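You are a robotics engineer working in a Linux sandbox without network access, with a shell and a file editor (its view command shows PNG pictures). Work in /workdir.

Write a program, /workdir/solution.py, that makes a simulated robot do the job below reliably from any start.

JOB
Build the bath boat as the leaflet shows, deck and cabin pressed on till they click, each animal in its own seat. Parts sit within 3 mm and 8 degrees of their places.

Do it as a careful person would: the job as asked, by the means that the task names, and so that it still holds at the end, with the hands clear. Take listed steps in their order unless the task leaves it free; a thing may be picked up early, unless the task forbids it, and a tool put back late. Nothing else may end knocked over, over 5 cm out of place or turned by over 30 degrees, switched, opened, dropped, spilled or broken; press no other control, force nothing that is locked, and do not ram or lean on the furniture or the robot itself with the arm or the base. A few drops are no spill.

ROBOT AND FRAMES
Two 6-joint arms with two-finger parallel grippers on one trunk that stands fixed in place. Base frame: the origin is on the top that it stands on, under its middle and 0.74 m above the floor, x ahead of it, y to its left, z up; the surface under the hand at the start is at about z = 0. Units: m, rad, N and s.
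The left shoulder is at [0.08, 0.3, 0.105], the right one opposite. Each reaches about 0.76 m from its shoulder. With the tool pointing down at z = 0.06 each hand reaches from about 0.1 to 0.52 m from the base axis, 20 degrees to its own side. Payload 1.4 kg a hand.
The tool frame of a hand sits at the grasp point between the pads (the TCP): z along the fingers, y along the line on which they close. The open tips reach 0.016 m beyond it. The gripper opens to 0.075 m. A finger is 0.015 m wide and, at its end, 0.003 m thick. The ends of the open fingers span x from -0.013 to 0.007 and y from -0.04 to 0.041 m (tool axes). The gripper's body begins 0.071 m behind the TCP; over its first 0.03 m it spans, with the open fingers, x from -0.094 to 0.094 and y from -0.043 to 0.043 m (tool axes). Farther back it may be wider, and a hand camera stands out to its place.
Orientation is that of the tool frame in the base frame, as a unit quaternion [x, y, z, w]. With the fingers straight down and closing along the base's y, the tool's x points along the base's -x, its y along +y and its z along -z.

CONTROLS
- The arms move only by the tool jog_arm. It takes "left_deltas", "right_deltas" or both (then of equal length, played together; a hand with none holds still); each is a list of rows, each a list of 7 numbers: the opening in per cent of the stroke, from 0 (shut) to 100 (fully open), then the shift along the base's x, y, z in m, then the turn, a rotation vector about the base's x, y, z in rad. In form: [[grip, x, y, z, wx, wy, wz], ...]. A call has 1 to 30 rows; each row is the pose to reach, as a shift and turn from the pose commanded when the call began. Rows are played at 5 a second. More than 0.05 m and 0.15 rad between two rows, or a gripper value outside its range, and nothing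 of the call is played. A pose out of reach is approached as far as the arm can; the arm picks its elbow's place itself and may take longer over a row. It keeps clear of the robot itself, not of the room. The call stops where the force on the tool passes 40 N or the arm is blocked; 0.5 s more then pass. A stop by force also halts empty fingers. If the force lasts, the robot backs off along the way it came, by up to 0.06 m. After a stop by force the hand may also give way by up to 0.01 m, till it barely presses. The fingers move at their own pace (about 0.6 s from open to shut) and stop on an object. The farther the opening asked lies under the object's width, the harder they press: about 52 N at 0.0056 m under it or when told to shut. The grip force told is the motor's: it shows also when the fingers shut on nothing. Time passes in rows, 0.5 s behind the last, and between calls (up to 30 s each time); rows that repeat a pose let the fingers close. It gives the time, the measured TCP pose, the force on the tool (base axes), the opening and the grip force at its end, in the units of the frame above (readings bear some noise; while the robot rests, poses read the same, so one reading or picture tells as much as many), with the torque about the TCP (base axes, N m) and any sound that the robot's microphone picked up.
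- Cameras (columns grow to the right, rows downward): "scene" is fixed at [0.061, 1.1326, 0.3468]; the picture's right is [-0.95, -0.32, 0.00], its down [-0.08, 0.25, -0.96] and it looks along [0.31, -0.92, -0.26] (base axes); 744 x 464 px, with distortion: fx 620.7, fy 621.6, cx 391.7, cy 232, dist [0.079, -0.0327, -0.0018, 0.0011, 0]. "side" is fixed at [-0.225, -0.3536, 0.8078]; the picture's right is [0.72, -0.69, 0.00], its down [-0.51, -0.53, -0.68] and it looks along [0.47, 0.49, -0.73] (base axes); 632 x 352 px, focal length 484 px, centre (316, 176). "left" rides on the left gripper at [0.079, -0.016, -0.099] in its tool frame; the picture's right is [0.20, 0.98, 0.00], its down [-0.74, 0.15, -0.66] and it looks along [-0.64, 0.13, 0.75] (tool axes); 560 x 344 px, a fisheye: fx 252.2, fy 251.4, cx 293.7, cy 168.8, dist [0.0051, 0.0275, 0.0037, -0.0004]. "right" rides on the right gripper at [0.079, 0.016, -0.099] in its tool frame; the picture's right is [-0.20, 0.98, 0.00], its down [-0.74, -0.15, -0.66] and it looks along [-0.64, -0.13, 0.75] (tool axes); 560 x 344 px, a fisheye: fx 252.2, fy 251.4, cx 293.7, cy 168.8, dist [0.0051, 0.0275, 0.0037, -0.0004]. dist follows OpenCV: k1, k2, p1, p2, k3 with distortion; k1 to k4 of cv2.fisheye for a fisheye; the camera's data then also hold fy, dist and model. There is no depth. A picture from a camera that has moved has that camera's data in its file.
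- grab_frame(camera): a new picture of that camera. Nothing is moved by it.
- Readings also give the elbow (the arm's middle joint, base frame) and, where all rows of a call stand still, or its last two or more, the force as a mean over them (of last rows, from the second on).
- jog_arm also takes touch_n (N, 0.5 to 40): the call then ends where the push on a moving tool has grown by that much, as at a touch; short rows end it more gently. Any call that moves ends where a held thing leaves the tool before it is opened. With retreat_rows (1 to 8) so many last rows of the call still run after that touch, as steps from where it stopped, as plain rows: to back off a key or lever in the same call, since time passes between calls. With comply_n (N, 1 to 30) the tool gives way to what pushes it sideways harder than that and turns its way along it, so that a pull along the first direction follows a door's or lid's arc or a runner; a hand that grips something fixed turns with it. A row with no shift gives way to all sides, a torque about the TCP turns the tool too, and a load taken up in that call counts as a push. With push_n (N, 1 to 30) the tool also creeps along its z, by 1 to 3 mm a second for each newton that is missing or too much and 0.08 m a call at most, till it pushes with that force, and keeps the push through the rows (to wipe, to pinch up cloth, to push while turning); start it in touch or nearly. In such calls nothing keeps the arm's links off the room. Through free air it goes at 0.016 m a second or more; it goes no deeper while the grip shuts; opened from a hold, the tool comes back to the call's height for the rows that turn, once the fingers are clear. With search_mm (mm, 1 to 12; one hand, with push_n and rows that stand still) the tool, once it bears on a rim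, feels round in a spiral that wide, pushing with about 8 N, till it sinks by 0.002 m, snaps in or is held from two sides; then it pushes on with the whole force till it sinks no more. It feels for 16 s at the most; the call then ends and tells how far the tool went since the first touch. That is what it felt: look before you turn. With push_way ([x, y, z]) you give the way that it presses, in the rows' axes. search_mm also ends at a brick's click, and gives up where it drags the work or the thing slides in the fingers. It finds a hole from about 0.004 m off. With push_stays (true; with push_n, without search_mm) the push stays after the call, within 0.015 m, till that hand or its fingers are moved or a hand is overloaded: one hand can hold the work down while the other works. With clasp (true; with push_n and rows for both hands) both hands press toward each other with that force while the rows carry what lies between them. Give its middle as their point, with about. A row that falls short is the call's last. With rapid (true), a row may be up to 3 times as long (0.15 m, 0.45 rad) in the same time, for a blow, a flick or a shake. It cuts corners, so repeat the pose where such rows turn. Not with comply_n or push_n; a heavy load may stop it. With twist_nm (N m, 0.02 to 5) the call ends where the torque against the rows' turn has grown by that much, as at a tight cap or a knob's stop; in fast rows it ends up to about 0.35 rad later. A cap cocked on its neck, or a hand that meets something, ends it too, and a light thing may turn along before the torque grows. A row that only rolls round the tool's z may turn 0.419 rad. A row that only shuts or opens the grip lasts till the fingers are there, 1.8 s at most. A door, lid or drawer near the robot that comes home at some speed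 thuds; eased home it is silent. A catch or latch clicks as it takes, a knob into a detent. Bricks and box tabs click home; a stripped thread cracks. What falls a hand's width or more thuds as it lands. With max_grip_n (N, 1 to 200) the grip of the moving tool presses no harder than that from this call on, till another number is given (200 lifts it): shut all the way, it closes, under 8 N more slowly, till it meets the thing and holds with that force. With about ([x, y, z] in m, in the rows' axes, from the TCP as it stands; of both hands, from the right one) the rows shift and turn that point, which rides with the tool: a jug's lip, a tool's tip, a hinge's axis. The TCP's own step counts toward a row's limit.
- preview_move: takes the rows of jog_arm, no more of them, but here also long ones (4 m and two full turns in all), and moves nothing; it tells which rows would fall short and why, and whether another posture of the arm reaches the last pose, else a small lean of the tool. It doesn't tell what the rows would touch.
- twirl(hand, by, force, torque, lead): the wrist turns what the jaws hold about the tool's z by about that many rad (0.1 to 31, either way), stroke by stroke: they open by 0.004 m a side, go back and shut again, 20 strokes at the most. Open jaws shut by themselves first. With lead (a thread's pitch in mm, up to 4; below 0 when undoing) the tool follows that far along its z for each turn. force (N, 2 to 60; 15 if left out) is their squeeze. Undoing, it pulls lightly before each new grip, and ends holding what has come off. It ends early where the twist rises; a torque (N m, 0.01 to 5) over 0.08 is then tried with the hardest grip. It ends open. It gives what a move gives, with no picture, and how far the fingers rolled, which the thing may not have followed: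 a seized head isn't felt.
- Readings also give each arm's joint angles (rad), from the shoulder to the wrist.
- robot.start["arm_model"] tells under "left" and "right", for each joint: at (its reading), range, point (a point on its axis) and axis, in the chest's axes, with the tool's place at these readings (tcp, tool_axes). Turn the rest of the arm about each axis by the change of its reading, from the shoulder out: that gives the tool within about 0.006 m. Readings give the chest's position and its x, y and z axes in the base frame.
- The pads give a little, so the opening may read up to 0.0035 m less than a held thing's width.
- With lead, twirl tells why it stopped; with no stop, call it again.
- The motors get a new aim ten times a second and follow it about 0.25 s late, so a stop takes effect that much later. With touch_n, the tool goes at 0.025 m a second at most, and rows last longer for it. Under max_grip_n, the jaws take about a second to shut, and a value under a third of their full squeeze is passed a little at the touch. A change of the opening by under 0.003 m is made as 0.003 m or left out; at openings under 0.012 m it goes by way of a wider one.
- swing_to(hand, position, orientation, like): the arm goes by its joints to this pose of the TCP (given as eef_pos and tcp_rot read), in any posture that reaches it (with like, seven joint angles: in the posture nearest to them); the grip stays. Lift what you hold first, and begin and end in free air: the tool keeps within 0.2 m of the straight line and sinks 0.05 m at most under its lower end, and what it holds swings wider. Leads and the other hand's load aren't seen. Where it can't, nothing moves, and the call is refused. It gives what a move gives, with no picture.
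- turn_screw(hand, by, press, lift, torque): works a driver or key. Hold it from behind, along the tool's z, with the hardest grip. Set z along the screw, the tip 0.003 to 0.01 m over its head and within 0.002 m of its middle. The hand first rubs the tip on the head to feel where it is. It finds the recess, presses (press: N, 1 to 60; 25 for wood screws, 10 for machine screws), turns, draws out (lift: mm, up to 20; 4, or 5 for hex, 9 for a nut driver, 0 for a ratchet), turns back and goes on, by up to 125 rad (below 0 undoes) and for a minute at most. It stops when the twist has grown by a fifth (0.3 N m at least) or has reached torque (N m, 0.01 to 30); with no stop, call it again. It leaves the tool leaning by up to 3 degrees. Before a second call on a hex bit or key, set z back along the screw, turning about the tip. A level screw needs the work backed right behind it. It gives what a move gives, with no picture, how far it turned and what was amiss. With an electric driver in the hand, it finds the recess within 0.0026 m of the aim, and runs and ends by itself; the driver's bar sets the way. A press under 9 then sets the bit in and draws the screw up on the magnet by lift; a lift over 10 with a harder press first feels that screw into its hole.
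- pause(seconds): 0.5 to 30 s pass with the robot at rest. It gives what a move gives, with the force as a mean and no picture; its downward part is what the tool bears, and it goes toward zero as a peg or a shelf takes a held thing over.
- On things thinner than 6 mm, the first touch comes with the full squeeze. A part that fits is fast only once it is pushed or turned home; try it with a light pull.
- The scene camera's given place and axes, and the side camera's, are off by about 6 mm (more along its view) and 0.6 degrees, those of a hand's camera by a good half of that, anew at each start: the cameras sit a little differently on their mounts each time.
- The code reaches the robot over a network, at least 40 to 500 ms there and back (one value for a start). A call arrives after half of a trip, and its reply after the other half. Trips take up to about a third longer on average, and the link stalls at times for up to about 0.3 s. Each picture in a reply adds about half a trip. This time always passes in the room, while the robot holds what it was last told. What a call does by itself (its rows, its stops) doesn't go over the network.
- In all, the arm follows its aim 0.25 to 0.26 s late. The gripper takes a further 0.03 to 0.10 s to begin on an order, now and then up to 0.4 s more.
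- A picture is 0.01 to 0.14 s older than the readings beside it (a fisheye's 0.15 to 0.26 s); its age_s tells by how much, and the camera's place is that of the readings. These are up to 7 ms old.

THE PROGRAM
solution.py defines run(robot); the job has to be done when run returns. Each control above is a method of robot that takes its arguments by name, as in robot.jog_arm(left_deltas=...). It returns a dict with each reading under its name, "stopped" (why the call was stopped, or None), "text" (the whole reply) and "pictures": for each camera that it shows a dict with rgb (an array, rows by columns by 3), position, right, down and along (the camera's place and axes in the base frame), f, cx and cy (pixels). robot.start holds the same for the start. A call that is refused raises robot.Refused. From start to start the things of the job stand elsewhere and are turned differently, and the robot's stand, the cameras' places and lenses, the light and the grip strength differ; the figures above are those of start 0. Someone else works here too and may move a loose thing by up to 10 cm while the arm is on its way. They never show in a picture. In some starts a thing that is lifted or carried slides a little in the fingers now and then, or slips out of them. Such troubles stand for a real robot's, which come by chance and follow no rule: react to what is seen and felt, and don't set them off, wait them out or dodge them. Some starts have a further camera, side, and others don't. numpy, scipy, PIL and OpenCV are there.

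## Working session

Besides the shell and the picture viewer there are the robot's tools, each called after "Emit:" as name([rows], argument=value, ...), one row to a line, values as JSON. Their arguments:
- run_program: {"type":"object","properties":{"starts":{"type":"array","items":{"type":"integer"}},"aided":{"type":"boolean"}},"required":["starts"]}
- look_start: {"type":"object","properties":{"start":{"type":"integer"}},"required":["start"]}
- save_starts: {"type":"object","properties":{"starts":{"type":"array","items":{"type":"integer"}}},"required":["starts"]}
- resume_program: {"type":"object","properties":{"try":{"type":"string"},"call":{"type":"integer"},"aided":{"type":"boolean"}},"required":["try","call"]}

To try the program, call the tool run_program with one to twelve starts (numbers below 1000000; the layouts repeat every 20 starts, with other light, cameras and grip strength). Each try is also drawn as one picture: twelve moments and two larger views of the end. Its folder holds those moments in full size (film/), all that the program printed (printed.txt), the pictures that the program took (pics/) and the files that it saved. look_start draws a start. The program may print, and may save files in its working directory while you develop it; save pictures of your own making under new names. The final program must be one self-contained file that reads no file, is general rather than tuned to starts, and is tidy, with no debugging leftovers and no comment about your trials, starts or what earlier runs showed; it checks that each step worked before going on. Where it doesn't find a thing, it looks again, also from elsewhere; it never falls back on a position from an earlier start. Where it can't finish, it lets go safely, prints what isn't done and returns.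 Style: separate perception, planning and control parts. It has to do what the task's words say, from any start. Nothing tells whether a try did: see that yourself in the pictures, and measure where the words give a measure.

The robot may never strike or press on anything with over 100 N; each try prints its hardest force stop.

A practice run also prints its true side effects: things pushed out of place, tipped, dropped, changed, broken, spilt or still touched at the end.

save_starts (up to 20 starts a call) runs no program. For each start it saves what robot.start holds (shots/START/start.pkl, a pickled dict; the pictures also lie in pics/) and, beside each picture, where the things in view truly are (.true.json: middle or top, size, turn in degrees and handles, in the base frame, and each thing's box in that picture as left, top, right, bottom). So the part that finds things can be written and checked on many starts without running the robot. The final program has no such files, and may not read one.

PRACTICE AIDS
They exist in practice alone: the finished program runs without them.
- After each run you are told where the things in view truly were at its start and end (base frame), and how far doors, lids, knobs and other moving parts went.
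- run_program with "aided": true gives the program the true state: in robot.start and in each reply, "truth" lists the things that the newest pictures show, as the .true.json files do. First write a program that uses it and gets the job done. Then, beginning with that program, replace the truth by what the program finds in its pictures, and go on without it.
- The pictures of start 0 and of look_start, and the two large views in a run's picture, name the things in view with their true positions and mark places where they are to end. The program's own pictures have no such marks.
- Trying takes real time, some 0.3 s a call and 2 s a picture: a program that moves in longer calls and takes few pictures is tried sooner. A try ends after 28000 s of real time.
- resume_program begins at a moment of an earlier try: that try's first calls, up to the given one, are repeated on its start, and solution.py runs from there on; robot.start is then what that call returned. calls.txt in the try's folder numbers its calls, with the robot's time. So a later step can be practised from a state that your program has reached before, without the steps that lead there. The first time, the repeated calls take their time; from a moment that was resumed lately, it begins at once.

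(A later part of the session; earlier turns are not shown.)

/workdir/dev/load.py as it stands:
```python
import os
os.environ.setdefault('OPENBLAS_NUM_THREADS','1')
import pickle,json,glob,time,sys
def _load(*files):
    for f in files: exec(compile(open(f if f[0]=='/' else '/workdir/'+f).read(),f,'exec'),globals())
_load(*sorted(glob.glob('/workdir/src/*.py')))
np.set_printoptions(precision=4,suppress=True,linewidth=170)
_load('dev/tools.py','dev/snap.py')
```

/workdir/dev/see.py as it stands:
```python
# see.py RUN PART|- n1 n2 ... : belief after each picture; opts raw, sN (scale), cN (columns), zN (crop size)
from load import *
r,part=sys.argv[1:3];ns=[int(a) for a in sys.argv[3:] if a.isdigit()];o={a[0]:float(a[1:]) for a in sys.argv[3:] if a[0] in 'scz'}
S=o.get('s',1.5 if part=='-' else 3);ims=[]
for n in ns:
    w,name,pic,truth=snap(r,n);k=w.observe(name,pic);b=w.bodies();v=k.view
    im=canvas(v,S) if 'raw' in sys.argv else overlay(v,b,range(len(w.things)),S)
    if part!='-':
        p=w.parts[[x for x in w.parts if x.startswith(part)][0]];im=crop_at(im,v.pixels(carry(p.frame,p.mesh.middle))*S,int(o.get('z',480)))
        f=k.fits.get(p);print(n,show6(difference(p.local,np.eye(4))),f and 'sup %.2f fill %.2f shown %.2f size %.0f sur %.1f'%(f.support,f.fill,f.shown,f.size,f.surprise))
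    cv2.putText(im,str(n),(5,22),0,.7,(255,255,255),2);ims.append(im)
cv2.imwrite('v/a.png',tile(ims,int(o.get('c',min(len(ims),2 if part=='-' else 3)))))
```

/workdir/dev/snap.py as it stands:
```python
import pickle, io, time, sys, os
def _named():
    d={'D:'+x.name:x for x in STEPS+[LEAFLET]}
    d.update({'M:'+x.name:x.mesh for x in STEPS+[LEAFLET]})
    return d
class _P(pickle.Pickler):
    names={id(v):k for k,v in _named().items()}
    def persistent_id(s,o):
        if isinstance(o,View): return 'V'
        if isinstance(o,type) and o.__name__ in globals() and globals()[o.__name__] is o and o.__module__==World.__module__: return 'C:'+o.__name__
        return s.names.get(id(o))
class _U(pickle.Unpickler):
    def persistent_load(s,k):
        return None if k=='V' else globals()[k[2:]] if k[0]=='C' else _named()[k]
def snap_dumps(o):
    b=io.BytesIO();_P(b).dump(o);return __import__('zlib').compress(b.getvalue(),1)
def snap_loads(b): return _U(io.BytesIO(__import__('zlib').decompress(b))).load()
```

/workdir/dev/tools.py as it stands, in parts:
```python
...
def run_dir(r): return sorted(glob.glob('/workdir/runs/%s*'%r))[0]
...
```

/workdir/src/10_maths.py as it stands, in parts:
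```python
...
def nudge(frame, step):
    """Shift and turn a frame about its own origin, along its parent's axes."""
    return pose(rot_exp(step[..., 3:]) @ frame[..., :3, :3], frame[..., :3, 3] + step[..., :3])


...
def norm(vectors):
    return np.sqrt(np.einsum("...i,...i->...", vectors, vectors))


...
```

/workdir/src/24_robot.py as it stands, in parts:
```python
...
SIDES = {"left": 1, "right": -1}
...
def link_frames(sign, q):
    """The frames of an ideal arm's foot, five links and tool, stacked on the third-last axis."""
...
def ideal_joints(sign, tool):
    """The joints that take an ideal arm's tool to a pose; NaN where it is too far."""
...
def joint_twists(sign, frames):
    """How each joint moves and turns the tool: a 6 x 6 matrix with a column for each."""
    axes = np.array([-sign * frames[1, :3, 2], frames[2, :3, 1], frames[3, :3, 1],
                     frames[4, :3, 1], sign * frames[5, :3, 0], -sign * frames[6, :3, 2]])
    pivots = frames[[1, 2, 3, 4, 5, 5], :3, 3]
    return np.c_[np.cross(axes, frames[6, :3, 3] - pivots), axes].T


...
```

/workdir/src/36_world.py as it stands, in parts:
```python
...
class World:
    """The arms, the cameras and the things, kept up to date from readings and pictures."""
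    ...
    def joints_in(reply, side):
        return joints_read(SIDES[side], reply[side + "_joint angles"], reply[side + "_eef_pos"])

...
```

```bash
cd /workdir/dev; cat > t26.py <<'E'
# joint stiffness from pressing calls
from load import *
X=[];Y=[]
for run in sys.argv[1:]:
  L=pickle.load(open(run_dir(run)+'/log.pkl','rb'))
  cmd={};prev={}
  for n,name,kw,r in L:
    if name!='jog_arm': continue
    s=list(kw)[0].split('_')[0];sg=SIDES[s];q=World.joints_in(r,s)
    fr=link_frames(sg,q);J=joint_twists(sg,fr)
    w=np.r_[r.get(s+'_mean force',r[s+'_wrist_force']),r[s+'_wrist_torque']];tau=J.T@w
    d=np.array(kw[s+'_deltas'][-1][1:])
    pressing=s in prev and len(kw[s+'_deltas'])<=6 and prev[s][0]==n-1 and abs(norm(d[:3])-.004)<.001
    if not pressing:
        cmd[s]=fr[6];prev[s]=(n,q*0,tau);first=(q*0,tau);continue
    cmd[s]=nudge(cmd[s],d);qc=ideal_joints(sg,cmd[s]);prev[s]=(n,qc-q,tau)
    if w[2]>6: X.append(qc-q-first[0]);Y.append(tau-first[1])
X,Y=np.array(X),np.array(Y);print(len(X),-(X*Y).sum(0)/(X*X).sum(0));k=-(X*Y).sum(0)/(X*X).sum(0);print((Y+k*X).std(0),X.std(0))
E
python3 t26.py 014 013_start18 012
```

```text
49 [47.7503 65.5354 76.5446 13.7274  7.2008  0.5056]
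[0.1321 0.8265 0.4634 0.3206 0.0584 0.0846] [0.0047 0.0213 0.0145 0.0222 0.0139 0.0021]
```

```bash
cd /workdir/dev; sed -i 's/    if w\[2\]>6: X.append/    if run=="014" and (200<n<218 or 385<n<398): print(n,q.round(2),((qc-q)*1000).round(0),(tau-first[1]).round(2))\n    if w[2]>6: X.append/' t26.py; python3 t26.py 014; python3 - <<'E'
from load import *
L=pickle.load(open(run_dir('014')+'/log.pkl','rb'))
for n,name,kw,r in L:
    if n==396: print(r['text'],kw)
E
```

```text
204 [ 1.08  0.83  0.84  0.87  1.32 -0.43] [-0. -3. -1. -0.  0.  1.] [ 0.54  0.43  0.27  0.12 -0.14  0.08]
207 [ 1.08  0.8   0.89  0.83  1.32 -0.43] [  1.   2.  11. -10.   0.   1.] [-0.05 -0.2  -0.06  0.09  0.03  0.02]
208 [ 1.08  0.79  0.92  0.81  1.32 -0.43] [ 1. 14.  2. -4.  0.  1.] [ 0.14 -0.68 -0.3   0.13 -0.07  0.06]
209 [ 1.08  0.78  0.93  0.8   1.32 -0.43] [  1.  15.  15. -16.   0.   1.] [-0.01 -0.93 -0.22  0.38 -0.05  0.08]
210 [ 1.08  0.77  0.96  0.78  1.31 -0.43] [  1.  26.   7. -12.   2.   0.] [-0.1  -1.35 -0.46  0.39 -0.01  0.08]
211 [ 1.08  0.77  0.97  0.77  1.31 -0.43] [  2.  30.  13. -19.   4.   1.] [ 0.35 -1.9  -0.76  0.36 -0.15  0.15]
212 [ 1.08  0.76  0.98  0.76  1.31 -0.43] [  2.  35.  17. -23.   4.   0.] [-0.29 -2.43 -0.93  0.49 -0.    0.15]
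213 [ 1.08  0.75  0.99  0.75  1.31 -0.43] [  2.  40.  22. -29.   5.   0.] [-0.03 -2.59 -0.97  0.56 -0.1   0.14]
214 [ 1.08  0.74  1.01  0.73  1.31 -0.43] [  3.  51.  16. -25.   8.   0.] [ 0.05 -3.1  -1.17  0.66 -0.12  0.2 ]
215 [ 1.08  0.74  1.02  0.72  1.31 -0.43] [  3.  57.  19. -29.  10.   0.] [-0.12 -3.55 -1.35  0.73 -0.09  0.18]
216 [ 1.08  0.74  1.03  0.71  1.3  -0.43] [  3.  60.  27. -37.  13.   0.] [ 0.04 -3.84 -1.45  0.79 -0.17  0.21]
217 [ 1.08  0.73  1.04  0.7   1.3  -0.43] [  5.  68.  28. -39.  16.   0.] [-0.05 -4.42 -1.7   0.82 -0.22  0.22]
387 [ 0.54  0.12  1.89  1.12  1.62 -1.05] [ -2.   3.  11. -12.  -4.  -2.] [ 0.11 -0.63 -0.65  0.02 -0.01 -0.05]
388 [ 0.55  0.11  1.9   1.11  1.62 -1.05] [ -6.  15.  11. -15. -11.  -3.] [ 0.3  -1.47 -1.55 -0.06 -0.04 -0.03]
389 [ 0.55  0.11  1.91  1.1   1.63 -1.05] [ -5.  24.  17. -25. -14.  -3.] [ 0.39 -2.15 -2.08  0.08 -0.04  0.01]
390 [ 0.55  0.11  1.91  1.1   1.63 -1.05] [ -5.  29.  26. -38. -16.  -3.] [ 0.35 -2.85 -2.54  0.29 -0.    0.07]
391 [ 0.55  0.1   1.92  1.09  1.63 -1.05] [ -7.  38.  33. -47. -18.  -3.] [ 0.28 -3.35 -2.93  0.4   0.07  0.02]
392 [ 0.55  0.1   1.92  1.09  1.63 -1.05] [ -7.  46.  39. -58. -20.  -3.] [ 0.4  -3.65 -2.94  0.67  0.03  0.02]
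393 [ 0.55  0.09  1.93  1.08  1.64 -1.05] [ -8.  54.  45. -66. -22.  -3.] [ 0.27 -4.36 -3.6   0.78  0.1  -0.  ]
394 [ 0.55  0.09  1.94  1.08  1.64 -1.05] [-10.  58.  49. -78. -28.  -5.] [ 0.47 -4.76 -3.82  0.91  0.07  0.05]
395 [ 0.55  0.09  1.95  1.07  1.65 -1.05] [-12.  61.  52. -87. -32.  -5.] [ 0.55 -4.97 -3.88  1.13  0.17  0.01]
396 [ 0.55  0.1   1.95  1.07  1.65 -1.05] [ -12.   65.   60. -100.  -34.   -5.] [ 0.79 -5.56 -4.6   1.09  0.3  -0.01]
397 [ 0.55  0.09  1.95  1.06  1.65 -1.05] [ -14.   71.   68. -113.  -37.   -5.] [ 0.87 -6.06 -5.13  1.15  0.34  0.04]
49 [47.7503 65.5354 76.5446 13.7274  7.2008  0.5056]
[0.1321 0.8265 0.4634 0.3206 0.0584 0.0846] [0.0047 0.0213 0.0145 0.0222 0.0139 0.0021]
time_s: 804.8
left_eef_pos: [0.3213, 0.1983, 0.0721]
left_tcp_rot: [0.718, 0.695, 0.041, 0.004]
left_wrist_force: [-1.6, -2.2, 29.2]
left_mean force: [-1.76, -2.08, 29.8]
left_wrist_torque: [-0.28, 0.68, -0.07]
left_width: 0.047
left_grip_force: 56.8
left_joint angles: [0.553, 0.096, 0.0, 1.948, 1.068, 1.648, -1.049]
left_elbow: [0.0989, 0.2761, 0.3679]
right_eef_pos: [0.2181, -0.5914, 0.1368]
right_tcp_rot: [0.496, 0.867, -0.035, 0.018]
right_wrist_force: [-0.9, 1.2, -0.5]
right_mean force: [-0.84, 1.43, -0.54]
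right_wrist_torque: [-0.02, -0.02, 0.02]
right_width: 0.059
right_grip_force: 0.1
right_joint angles: [-1.051, 0.342, 0.0, 1.368, 1.365, 1.613, -0.014]
right_elbow: [0.1141, -0.394, 0.354]
left joints allow a turn about the tool's z of: [0.873, -3.316]
chest position: [-0.0001, -0.0, 0.1049]
chest axes: [[1.0, 0.0, 0.0003], [0.0, 1.0, 0.0002], [-0.0003, -0.0002, 1.0]] {'left_deltas': [[0.0, -5.073207663391921e-05, 2.3002205755684457e-05, -0.001984110569371478, -6.272415578679298e-06, 2.875020056669567e-05, 7.072489708782239e-06], [0.0, -0.00010793568167616341, 4.316384012248431e-05, -0.003971128191178175, -1.2460794713642405e-05, 1.9000454289872096e-05, 7.01814828293971e-06], [0.0, -0.00010793568167616341, 4.316384012248431e-05, -0.003971128191178175, -1.2460794713642405e-05, 1.9000454289872096e-05, 7.01814828293971e-06], [0.0, -0.00010793568167616341, 4.316384012248431e-05, -0.003971128191178175, -1.2460794713642405e-05, 1.9000454289872096e-05, 7.01814828293971e-06]]}
```

```bash
cd /workdir/dev; grep -n "#419\|#421\|#423\|#551\|#549\|#547\|#14 \|#115\|#117\|#123" ../runs/014_start18/printed.txt; python3 see.py 014 - 419 551 14 115 117 123 s1.2 c3
```

```text
11:    #14 r t58 1.8s fits:cab4,fox5,fun7,gir4 DENIED hood NEW giraffe
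101:    #115 r t268 0.3s fits: DENIED hood
103:    #117 r t272 0.2s fits: DENIED hood
106:    #123 r t280 1.4s fits:hoo6 DENIED hood
384:    #419 l t845 0.6s fits:roo6,hoo5,lio6,lea6 DENIED wheel
386:    #421 l t849 0.2s fits:roo5,hoo5,hul3,lio6,lea5 DENIED wheel
389:    #423 l t853 1.1s fits:roo6,lio6,lea5 LOST hull
490:    #547 l t1121 0.8s fits:lif5
491:    #549 r t1126 1.1s fits:gir6
492:    #551 l t1132 0.9s fits:lio6,lea4 LOST hull
    recovered roof [0.9 -12.6 -0.8 | -0.0 0.0 -1.4]
```

View /workdir/dev/v/a.png

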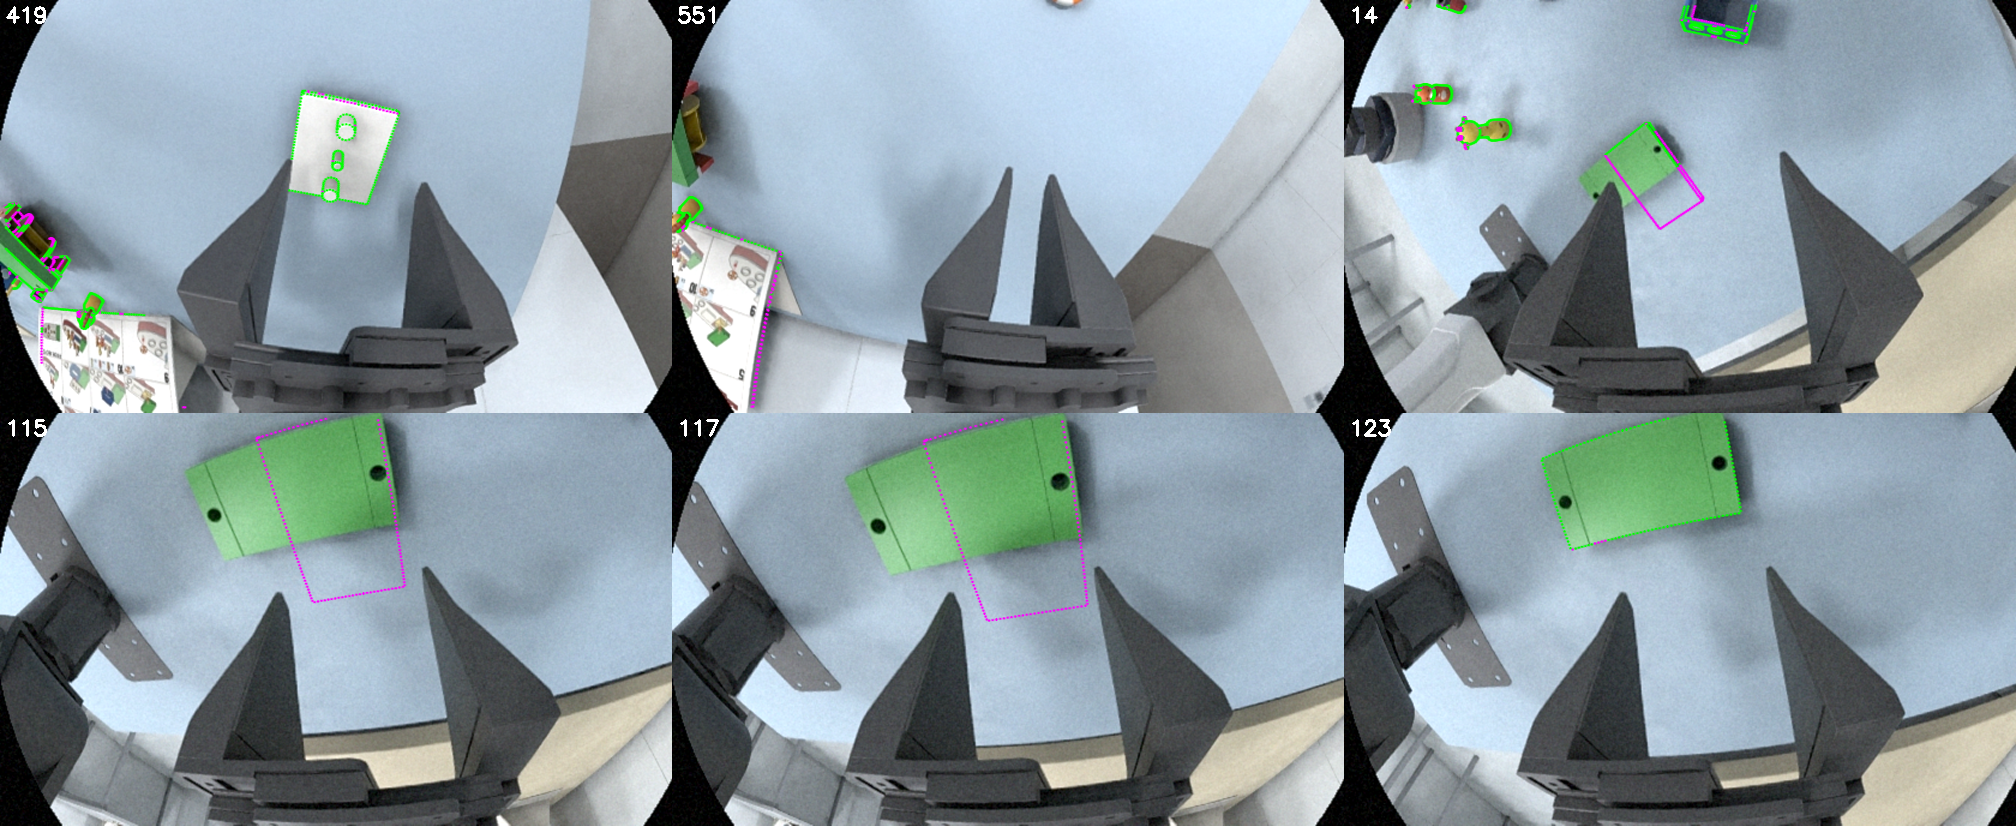

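```bash
cd /workdir; sed -n 1,191p src/34_fit.py
```

```text
# ======================================================================================
# Perception: fitting a model to a picture
# ======================================================================================

RANDOM = np.random.default_rng(0)


class Backdrop:
    """What the bodies that are already known hide or account for in a view."""

    STRIDE = 3

    def __init__(self, view, bodies):
        self.view = view
        columns, rows = (np.arange(1, n + 1, self.STRIDE) for n in (view.width, view.height))
        self.pixels = np.minimum(np.stack(np.meshgrid(columns, rows), -1),
                                 (view.width - 1, view.height - 1))
        self.rays = view.rays(self.pixels) @ view.pose[:3, :3].T
        self.depth = np.where(view.shows(self.pixels), np.inf, 0)
        self.taken = np.zeros(self.depth.shape, bool)
        self.add(bodies)

    def add(self, bodies):
        depth, paint, _ = (a.reshape(self.depth.shape) for a in cast_scene(
            bodies, self.view.pose[:3, 3], self.rays.reshape(-1, 3)))
        self.depth = np.minimum(self.depth, depth)
        self.taken |= np.isfinite(depth)
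        for each in np.unique(paint[np.isfinite(depth)]):
            alike = self.view.gains(each, self.pixels) > 0
            self.taken |= ndimage.binary_dilation(paint == each, iterations=2) & alike

    def locate(self, points):
        """For points in the camera's frame: pixel, cell, and whether nothing hides them."""
        pixels = np.clip(self.view.project(points) + 0.5, 0, self.pixels[-1, -1]).astype(np.intp)
        cell = pixels[..., 1] // self.STRIDE, pixels[..., 0] // self.STRIDE
        return pixels, cell, (self.depth[cell] > norm(points) - 4 * MM) & (points[..., 2] > 0)

    def shows(self, points):
        return self.locate(carry(invert(self.view.pose), points))[2]

    def table_votes(self, points):
        """1 for each point that shows the table's colour, -1 for another, 0 if it is hidden."""
        pixels, cell, shown = self.locate(carry(invert(self.view.pose), points))
        return np.sign(self.view.gains(TABLE, pixels)) * (shown & ~self.taken[cell])

    def scores(self, mesh, frames, unseen=0.0):
        """How many more pixels speak for each pose of a mesh than against it."""
        in_camera = invert(self.view.pose) @ frames
        points, paints, area = mesh.looks_from(invert(in_camera)[:, :3, 3])
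        points = carry(in_camera, points)
        pixels, cell, shown = self.locate(points)
        gain = self.view.gains(paints, pixels)
        gain = np.where(self.taken[cell], np.minimum(gain, 0), gain)
        area = area[:, None] * (self.view.focal[0] / norm(points)) ** 2
        own = np.mean((np.where(shown, gain, unseen) * area)[:, :INNER_POINTS], 1)
        spill = np.mean((np.where(shown, np.maximum(gain, 0), 0) * area)[:, INNER_POINTS:], 1)
        return own - 0.8 * spill


def anneal(score, starts, noise, rounds=9, crowd=160):
    """Climb from poses to the best-scoring ones, by random steps that shrink."""
    frames, scores = starts, score(starts)
    for scale in 0.68 ** np.arange(rounds):
        best = np.argsort(-scores)[:max(3, round(24 * scale))]
        frames, scores = frames[best], scores[best]
        steps = scale * RANDOM.standard_normal((crowd, 6)) * (RANDOM.random((crowd, 6)) < 0.7)
        tried = nudge(frames[np.arange(crowd) % len(frames)], steps @ noise)
        frames, scores = np.concatenate([frames, tried]), np.r_[scores, score(tried)]
    return frames[np.argmax(scores)], scores.max()


def sighting(view, others, mesh, frame):
    """A mesh's sample points in a view: pixels, paints, which of them show, and its size in pixels."""
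    eye = view.pose[:3, 3]
    points, paints, area = mesh.looks_from(carry(invert(frame), eye))
    points = carry(frame, points)
    pixels, distance = view.pixels(points), norm(points - eye)
    shown = view.shows(pixels)
    if shown.any():
        _, met, owner = cast_scene([(mesh, frame)] + others, eye, unit(points - eye))
        shown[:INNER_POINTS] &= owner[:INNER_POINTS] == 0
        shown[INNER_POINTS:] &= owner[INNER_POINTS:] < 0
        paints = np.where(owner == 0, met, paints)
    size = area * np.mean((shown * (view.focal[0] / distance) ** 2)[:INNER_POINTS])
    return (pixels + 0.5).astype(np.intp), paints, shown, size


def blur(view, mesh, frame, prior):
    """A view's scale (px/m) at a mesh, and by how many pixels the mesh's outline may be off."""
    scale = view.focal[0] / max(norm(carry(frame, mesh.middle) - view.pose[:3, 3]), 0.1)
    return scale, scale * math.sqrt(np.trace(prior[:3, :3]) / 2 + np.trace(prior[3:, 3:]) * mesh.radius ** 2 / 3)


def align(view, others, bodies, prior):
    """The common move, within the prior of the first, that lays bodies on their colours in a view."""
    backdrop, start = Backdrop(view, others), bodies[0][1]
    sharpness, noise = np.linalg.inv(prior + spread(0.2, 0.1)), root(prior)
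    sizes = [sighting(view, [], *body)[3] + 100 for body in bodies]

    def score(frames):
        steps, moves = difference(frames, start), frames @ invert(start)
        return (sum(backdrop.scores(mesh, moves @ frame) / size for (mesh, frame), size in zip(bodies, sizes))
                - 0.01 * np.sum(steps @ sharpness * steps, 1))

    starts = nudge(start, 1.4 * RANDOM.standard_normal((500, 6)) @ noise)
    return anneal(score, starts, 0.6 * noise)[0] @ invert(start)


class Fit:
    """The pose at which a view shows a mesh, given a prior pose and covariance and other bodies."""

    def __init__(self, view, others, mesh, frame, prior, guess=None, reaches=None):
        self.view, self.others, self.mesh, self.start, self.prior = view, others, mesh, frame, prior
        self.frame = frame if guess is None else guess
        self.scale, off = blur(view, mesh, frame, prior)
        if guess is None and off > 3:
            self.frame = align(view, others, [(mesh, frame)], prior) @ frame
        for reach in reaches or ((5, 3, 2) if off > 1.5 else (3.5, 2)):
            self._follow_edges(reach)
        self._judge()

    def _follow_edges(self, reach):
        edges = Edges(self.view, self.others + [(self.mesh, self.frame)], len(self.others), reach)
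        to_camera, axes = invert(self.view.pose), self.view.pose[:3, :3]
        error = math.hypot(0.3, 0.15 * MM * self.scale)
        for tolerance in np.geomspace(0.6 * reach, 0.7, 5):
            residuals, weights, slopes, _ = edges.pull(to_camera @ self.frame, tolerance)
            slopes = slopes @ axes.T
            rows = np.c_[slopes, np.cross(edges.points @ self.frame[:3, :3].T, slopes)]
            weights = weights / (1 + weights.sum() / 60) / error ** 2
            self.information = rows.T * weights @ rows
            self.pull = (rows.T @ (weights * residuals)
                         + self.information @ difference(self.frame, self.start))
            self.step = self.prior @ np.linalg.solve(np.eye(6) + self.information @ self.prior, self.pull)
            self.frame = nudge(self.start, self.step)
        self.edges = edges
        self.outline, self.support = 4 * edges.weights.sum(), edges.support(to_camera @ self.frame)

    def _judge(self):
        pixels, paints, shown, self.size = sighting(self.view, self.others, self.mesh, self.frame)
        self.shown = shown[:INNER_POINTS].mean()
        inner, outer = (np.flatnonzero(shown & ((np.arange(len(shown)) < INNER_POINTS) == on))
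                        for on in (True, False))
        self.fill = self.view.gains(paints[inner], pixels[inner]).sum() / max(len(inner), 1)
        self.on_table = np.sum(self.view.gains(TABLE, pixels[outer]) > 0) / max(len(outer), 1)
        self.merit = self.size * (self.fill + self.support - 0.5)
        self.surprise = self.step @ np.linalg.solve(self.prior + spread(0.1, 0.05), self.step)

    @property
    def good(self):
        return self.support > 0.28 and self.fill > 0.1 and self.surprise < 30

    @property
    def plain(self):
        """Whether the mesh should be plain to see, were it there."""
        return self.shown > 0.6 and self.size > 250 and self.scale * MM > 0.55

    @property
    def weight(self):
        """How much this sighting counts towards believing in a thing."""
        return (min(self.scale * MM / 0.7, 1.3) * self.shown * np.clip(5 * self.support - 1.2, 0, 1.2)
                * np.clip(2.5 * self.on_table - 1, 0.2, 1))

    def painted(self):
        """The sum, over all pixels that the mesh covers, of how well they match its paints."""
        corners = self.view.pixels(carry(self.frame, self.mesh.corners))
        low, high = corners.min(0).astype(int), corners.max(0).astype(int) + 2
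        stride = max(1, round(math.sqrt(np.prod(high - low)) / 60))
        pixels = np.mgrid[low[0]:high[0]:stride, low[1]:high[1]:stride].reshape(2, -1).T
        pixels = pixels[self.view.shows(pixels)]
        _, paint, owner = cast_scene([(self.mesh, self.frame)] + self.others, self.view.pose[:3, 3],
                                     self.view.rays(pixels) @ self.view.pose[:3, :3].T)
        return self.view.gains(paint[owner == 0], pixels[owner == 0]).sum() * stride ** 2

    def evidence(self, prior):
        """The log likelihood, but for a constant, of what was seen under another prior."""
        information, pull = self.measurement()
        mixed = np.eye(6) + information @ prior
        return (pull @ prior @ np.linalg.solve(mixed, pull) - np.linalg.slogdet(mixed)[1]) / 2

    def measurement(self):
        """Information and pull, no surer than the models are exact."""
        floor = spread(0.12, 0.15 * MM / self.mesh.radius / DEG + 0.04)
        if self.mesh is LEAFLET.mesh:
            floor = spread(25, 4)
        elif STEEL in self.mesh.main_paints:
            floor = 9 * floor + 6 * np.linalg.inv(self.information + np.linalg.inv(spread(5, 10)))
        trust = np.clip((self.support - 0.2) / 0.25, 0.2, 1) ** 2 / max(self.surprise / 10, 1)
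        damping = trust * np.linalg.inv(np.eye(6) + self.information @ floor)
        return damping @ self.information, damping @ self.pull
```

```bash
cd /workdir; cat src/35_detect.py; cat dev/ed.py; cat dev/build.py; cat dev/debug*.py 2>/dev/null | cut -c1-240; ls dev
```

```text
# ======================================================================================
# Perception: finding things that are not yet known
# ======================================================================================

WORK_RADIUS = 0.76


def lying(millimetres, degrees):
    """The covariance of a thing that is known to stand on the table."""
    return spread((millimetres, millimetres, 0.15), (0.1, 0.1, degrees))


def in_work_zone(points):
    aside = np.abs(points[..., 1]) - foot_of(1)[1, 3]
    return (np.hypot(points[..., 0] - foot_of(1)[0, 3], aside) < WORK_RADIUS) & (points[..., 0] > -0.25)


def ground_points(view, rays, height):
    """Where rays meet a level plane; far away if they don't."""
    eye = view.pose[:3, 3]
    return eye + rays * (np.maximum(eye[2] - height, 0) / np.maximum(-rays[..., 2], 1e-3))[..., None]


def largest_patch(mask):
    labels, count = ndimage.label(mask, np.ones((3, 3)))
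    return labels == 1 + np.argmax(np.bincount(labels.ravel())[1:]) if count else mask


def propose(backdrop, mesh, rests, cells, count=300, weigh=lambda frames: 1):
    """The pose of a mesh, lying in one of its rests, that best accounts for a patch of the view."""
    count *= min(len(rests), 3)
    rays = RANDOM.choice(backdrop.rays[cells], count)
    frames = pose(rot_z(RANDOM.uniform(0, 2 * np.pi, count))) @ rests[np.arange(count) % len(rests)]
    points = mesh.looks_from(mesh.middle - np.einsum("ki,kij->kj", rays, frames[:, :3, :3]))[0]
    anchors = carry(frames, points[np.arange(count), RANDOM.integers(INNER_POINTS, size=count), None])[:, 0]
    frames[:, :3, 3] += ground_points(backdrop.view, rays, anchors[:, 2]) - anchors
    reach = 2 + 0.2 * mesh.radius / MM
    return anneal(lambda tried: backdrop.scores(mesh, tried, -0.2) * weigh(tried), frames,
                  root(spread((reach, reach, 0), (0, 0, 25))), rounds=7, crowd=120)


def find_leaflet(view, bodies, camera_doubt):
    """The fit of a printed board that stands on the table and faces the robot, or None."""
    backdrop, mesh = Backdrop(view, bodies), LEAFLET.mesh
    cells = (view.gains(PRINT, backdrop.pixels) > 0.5) & ~backdrop.taken
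    cells &= np.any([in_work_zone(ground_points(view, backdrop.rays, z)) for z in (0.02, 0.1, 0.2)], 0)
    strip = np.linspace((-0.115, -0.2, 0), (-0.115, 0.2, 0), 20)

    def standing(frames):
        votes = backdrop.table_votes(carry(frames, strip))
        facing = (np.sum(frames[:, :3, 0] * frames[:, :3, 3], 1) > 0.15) & in_work_zone(frames[:, :3, 3])
        return facing * np.sum(votes > 0, 1) / (np.sum(votes != 0, 1) + 2)

    fits = []
    for _ in range(4 if cells.any() else 0):
        frame, score = propose(backdrop, mesh, mesh.rests[:1], cells, 2000, standing)
        if score > 0:
            prior = camera_doubt(frame[:3, 3]) + lying(15, 4)
            fits.append(Fit(view, bodies, mesh, frame, prior, frame, (10, 6, 3, 2)))
    return max((fit for fit in fits if fit.support > 0.15), key=lambda fit: fit.merit, default=None)


class Search:
    """Goes through the patches of a view that nothing accounts for, the largest first."""

    def __init__(self, backdrop, bodies, allowed, camera_doubt):
        self.backdrop, self.bodies, self.camera_doubt = backdrop, list(bodies), camera_doubt
        self.view = view = backdrop.view
        self.open = (allowed(ground_points(view, backdrop.rays, 0.02)) & view.shows(backdrop.pixels)
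                     & (view.gains(TABLE, backdrop.pixels) < 0.5))

    def finds(self, wanted):
        """Yield a fit for each thing found; `wanted` gives the rests to try for each mesh."""
        masks = {mesh: np.any([self.view.gains(paint, self.backdrop.pixels) > 0.3
                               for paint in mesh.main_paints], 0) for mesh in wanted}
        for _ in range(24):
            free = self.open & ~self.backdrop.taken
            patch = max((largest_patch(mask & free) for mask in masks.values()), key=np.sum)
            if patch.sum() < 4:
                return
            fit = self._explain(patch, {mesh: rests for mesh, rests in wanted.items()
                                        if np.sum(masks[mesh] & patch) > 0.3 * patch.sum()})
            if fit is None:
                self.open &= ~patch
            else:
                self.bodies.append((fit.mesh, fit.frame))
                self.backdrop.add(self.bodies[-1:])
                yield fit

    def _explain(self, patch, rivals):
        proposals = [(*propose(self.backdrop, mesh, rests, patch), mesh) for mesh, rests in rivals.items()]
        best = max(score for _, score, _ in proposals)
        fits = [self._refine(mesh, frame) for frame, score, mesh in proposals if score > max(0.7 * best, 12)]
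        fits = [fit for fit in fits if fit.support > 0.28 and fit.fill > 0.1 and fit.on_table > 0.3]
        return max(fits, key=lambda fit: fit.merit, default=None)

    def _refine(self, mesh, frame):
        prior = self.camera_doubt(frame[:3, 3]) + lying(3, 10)
        if frame[2, 2] < 0.99:
            prior = prior + spread((0, 0, 1), (8, 8, 0))
        return Fit(self.view, self.bodies, mesh, frame, prior, frame)


class TableMap:
    """Where the table has been seen, and from that where the wall behind the leaflet stands."""

    CELL = 0.01

    def __init__(self):
        x, y = np.meshgrid(np.arange(-0.5, 1.1, self.CELL), np.arange(-1.2, 1.2, self.CELL), indexing="ij")
        self.points = np.stack([x, y, np.zeros_like(x)], -1)
        self.votes = np.zeros(x.shape)
        self.known = np.array([(x, 0.33 * sign) for x in (0.03, 0.1) for sign in BOTH])  # the robot stands on it
        self.sides, self.wall = ConvexHull(self.known).equations, None

    def take_in(self, backdrop, leaflet):
        gap = self.points - backdrop.view.pose[:3, 3]
        self.votes += backdrop.table_votes(self.points) * np.minimum(-gap[..., 2] / norm(gap) ** 3, 5)
        top = largest_patch(ndimage.binary_opening(self.votes > 0.1, np.ones((3, 3))))
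        self.sides = ConvexHull(np.r_[self.points[top][:, :2], self.known]).equations
        if leaflet.found:
            self._find_wall(leaflet.frame)

    def _find_wall(self, leaflet):
        points, votes = self.points[self.votes != 0], np.sign(self.votes[self.votes != 0])
        offsets, best = np.arange(0.08, 0.2, 0.005), -np.inf
        for angle in np.arange(-10, 11) * DEG:
            normal = rot_z(heading(leaflet) + angle)[:, 0]
            behind = (points - leaflet[:3, 3]) @ normal
            near = np.abs(behind - 0.14) < 0.11
            beyond = behind[near] - offsets[:, None]
            scores = (-np.sign(beyond) * (np.abs(beyond) < 0.04)) @ votes[near] - 100 * offsets
            if scores.max() > best:
                best = scores.max()
                self.wall = np.r_[normal, -normal @ leaflet[:3, 3] - offsets[np.argmax(scores)]]

    def inside(self, points):
        """How far points lie within the table's edges."""
        return -np.max(points[..., :2] @ self.sides[:, :2].T + self.sides[:, 2], -1)

    def before_wall(self, points):
        if self.wall is None:
            return np.ones(points.shape[:-1])
        return -(points @ self.wall[:3] + self.wall[3])

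def sub(f,a,b):
    f='/workdir/src/'+f;s=open(f).read();assert s.count(a)>=1,(f,a);open(f,'w').write(s.replace(a,b))
def between(f,a,b,new):
    f='/workdir/src/'+f;s=open(f).read();i=s.index(a);j=s.index(b,i) if b else len(s);open(f,'w').write(s[:i]+new+s[j:])
import glob,sys
src='\n\n'.join(open(f).read().strip('\n')+'\n' for f in sorted(glob.glob('/workdir/src/*.py')))
if 'final' not in sys.argv:
    src="import os\nos.environ.setdefault('OPENBLAS_NUM_THREADS','1')\n"+src+'\n'+''.join(open('/workdir/dev/'+f).read() for f in ['tools.py','snap.py']+[a for a in sys.argv[1:]]+['debug.py'])
open('/workdir/solution.py','w').write(src);print(len(src.splitlines()),'lines')
np.set_printoptions(precision=4,suppress=True,linewidth=170)
class _Log:
    def __init__(s,robot):
        s._r=robot;s.start=robot.start;s.Refused=robot.Refused;s.n=0;s.truth=None;s.log=[];s.t=0
    def __getattr__(s,name):
        def call(**kw):
            r=getattr(s._r,name)(**kw);s.n+=1;s.truth=r.get('truth',s.truth);s.t=r.get('time_s',s.t)
            s.log.append((s.n,name,kw,{k:v for k,v in r.items() if k!='pictures'}));return r
        return call
_observe=World.observe
def _obs(w,name,pic):
    os.makedirs('snap',exist_ok=True)
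    votes=w.table.points;w.table.points=None
    open('snap/%03d_%s.pkl'%(LOG.n,name),'wb').write(snap_dumps((w,name,{k:v for k,v in pic.items() if k!='rgb'},LOG.truth)));w.table.points=votes
    miss=set(w.missing);t=time.process_time();k=_observe(w,name,pic)
    print('    #%d %s t%.0f %.1fs fits:%s%s%s%s'%(LOG.n,name[0],LOG.t,time.process_time()-t,','.join('%s%d'%(x.name.split()[-1][:3],f.support*10) for x,f in k.fits.items()),
        ' DENIED '+','.join(x.name for x in k.denied) if k.denied else '',' NEW '+','.join(x.name for x in miss-set(w.missing)) if miss-set(w.missing) else '',
        ' LOST '+','.join(x.name for x in set(w.missing)-miss) if set(w.missing)-miss else ''),flush=True)
    return k
World.observe=_obs
_run=run
def run(robot):
    global LOG
    LOG=_Log(robot)
    try: _run(LOG)
    finally:
        pickle.dump(LOG.log,open('log.pkl','wb'));print('cpu',time.process_time(),'calls',LOG.n)
armdata.pkl
armfit.py
armfit2.py
ba.py
ba_init.py
build.py
collect.py
common.py
crops.py
debug.py
det0.pkl
det10.pkl
e1.py
ed.py
fake.py
finger.pkl
fitfinger.py
fr.py
kin0.py
lay.py
load.py
log.py
paint.pkl
pal0.py
par.pkl
see.py
shapes.py
snap.py
t1.py
t10.py
t11.py
t11b.out
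t12.py
t13.py
t14.py
t15.py
t15b.out
t16.py
t17.py
t2.py
t20.py
t21.py
t22.py
t22a.out
t22b.out
t23.py
t24.py
t25.py
t26.py
t3.py
t4.py
t5.py
t6.py
t7.py
t8.out
t8.py
t9.py
tools.py
txt.py
v
views.pkl
views2.pkl
x1.py
```

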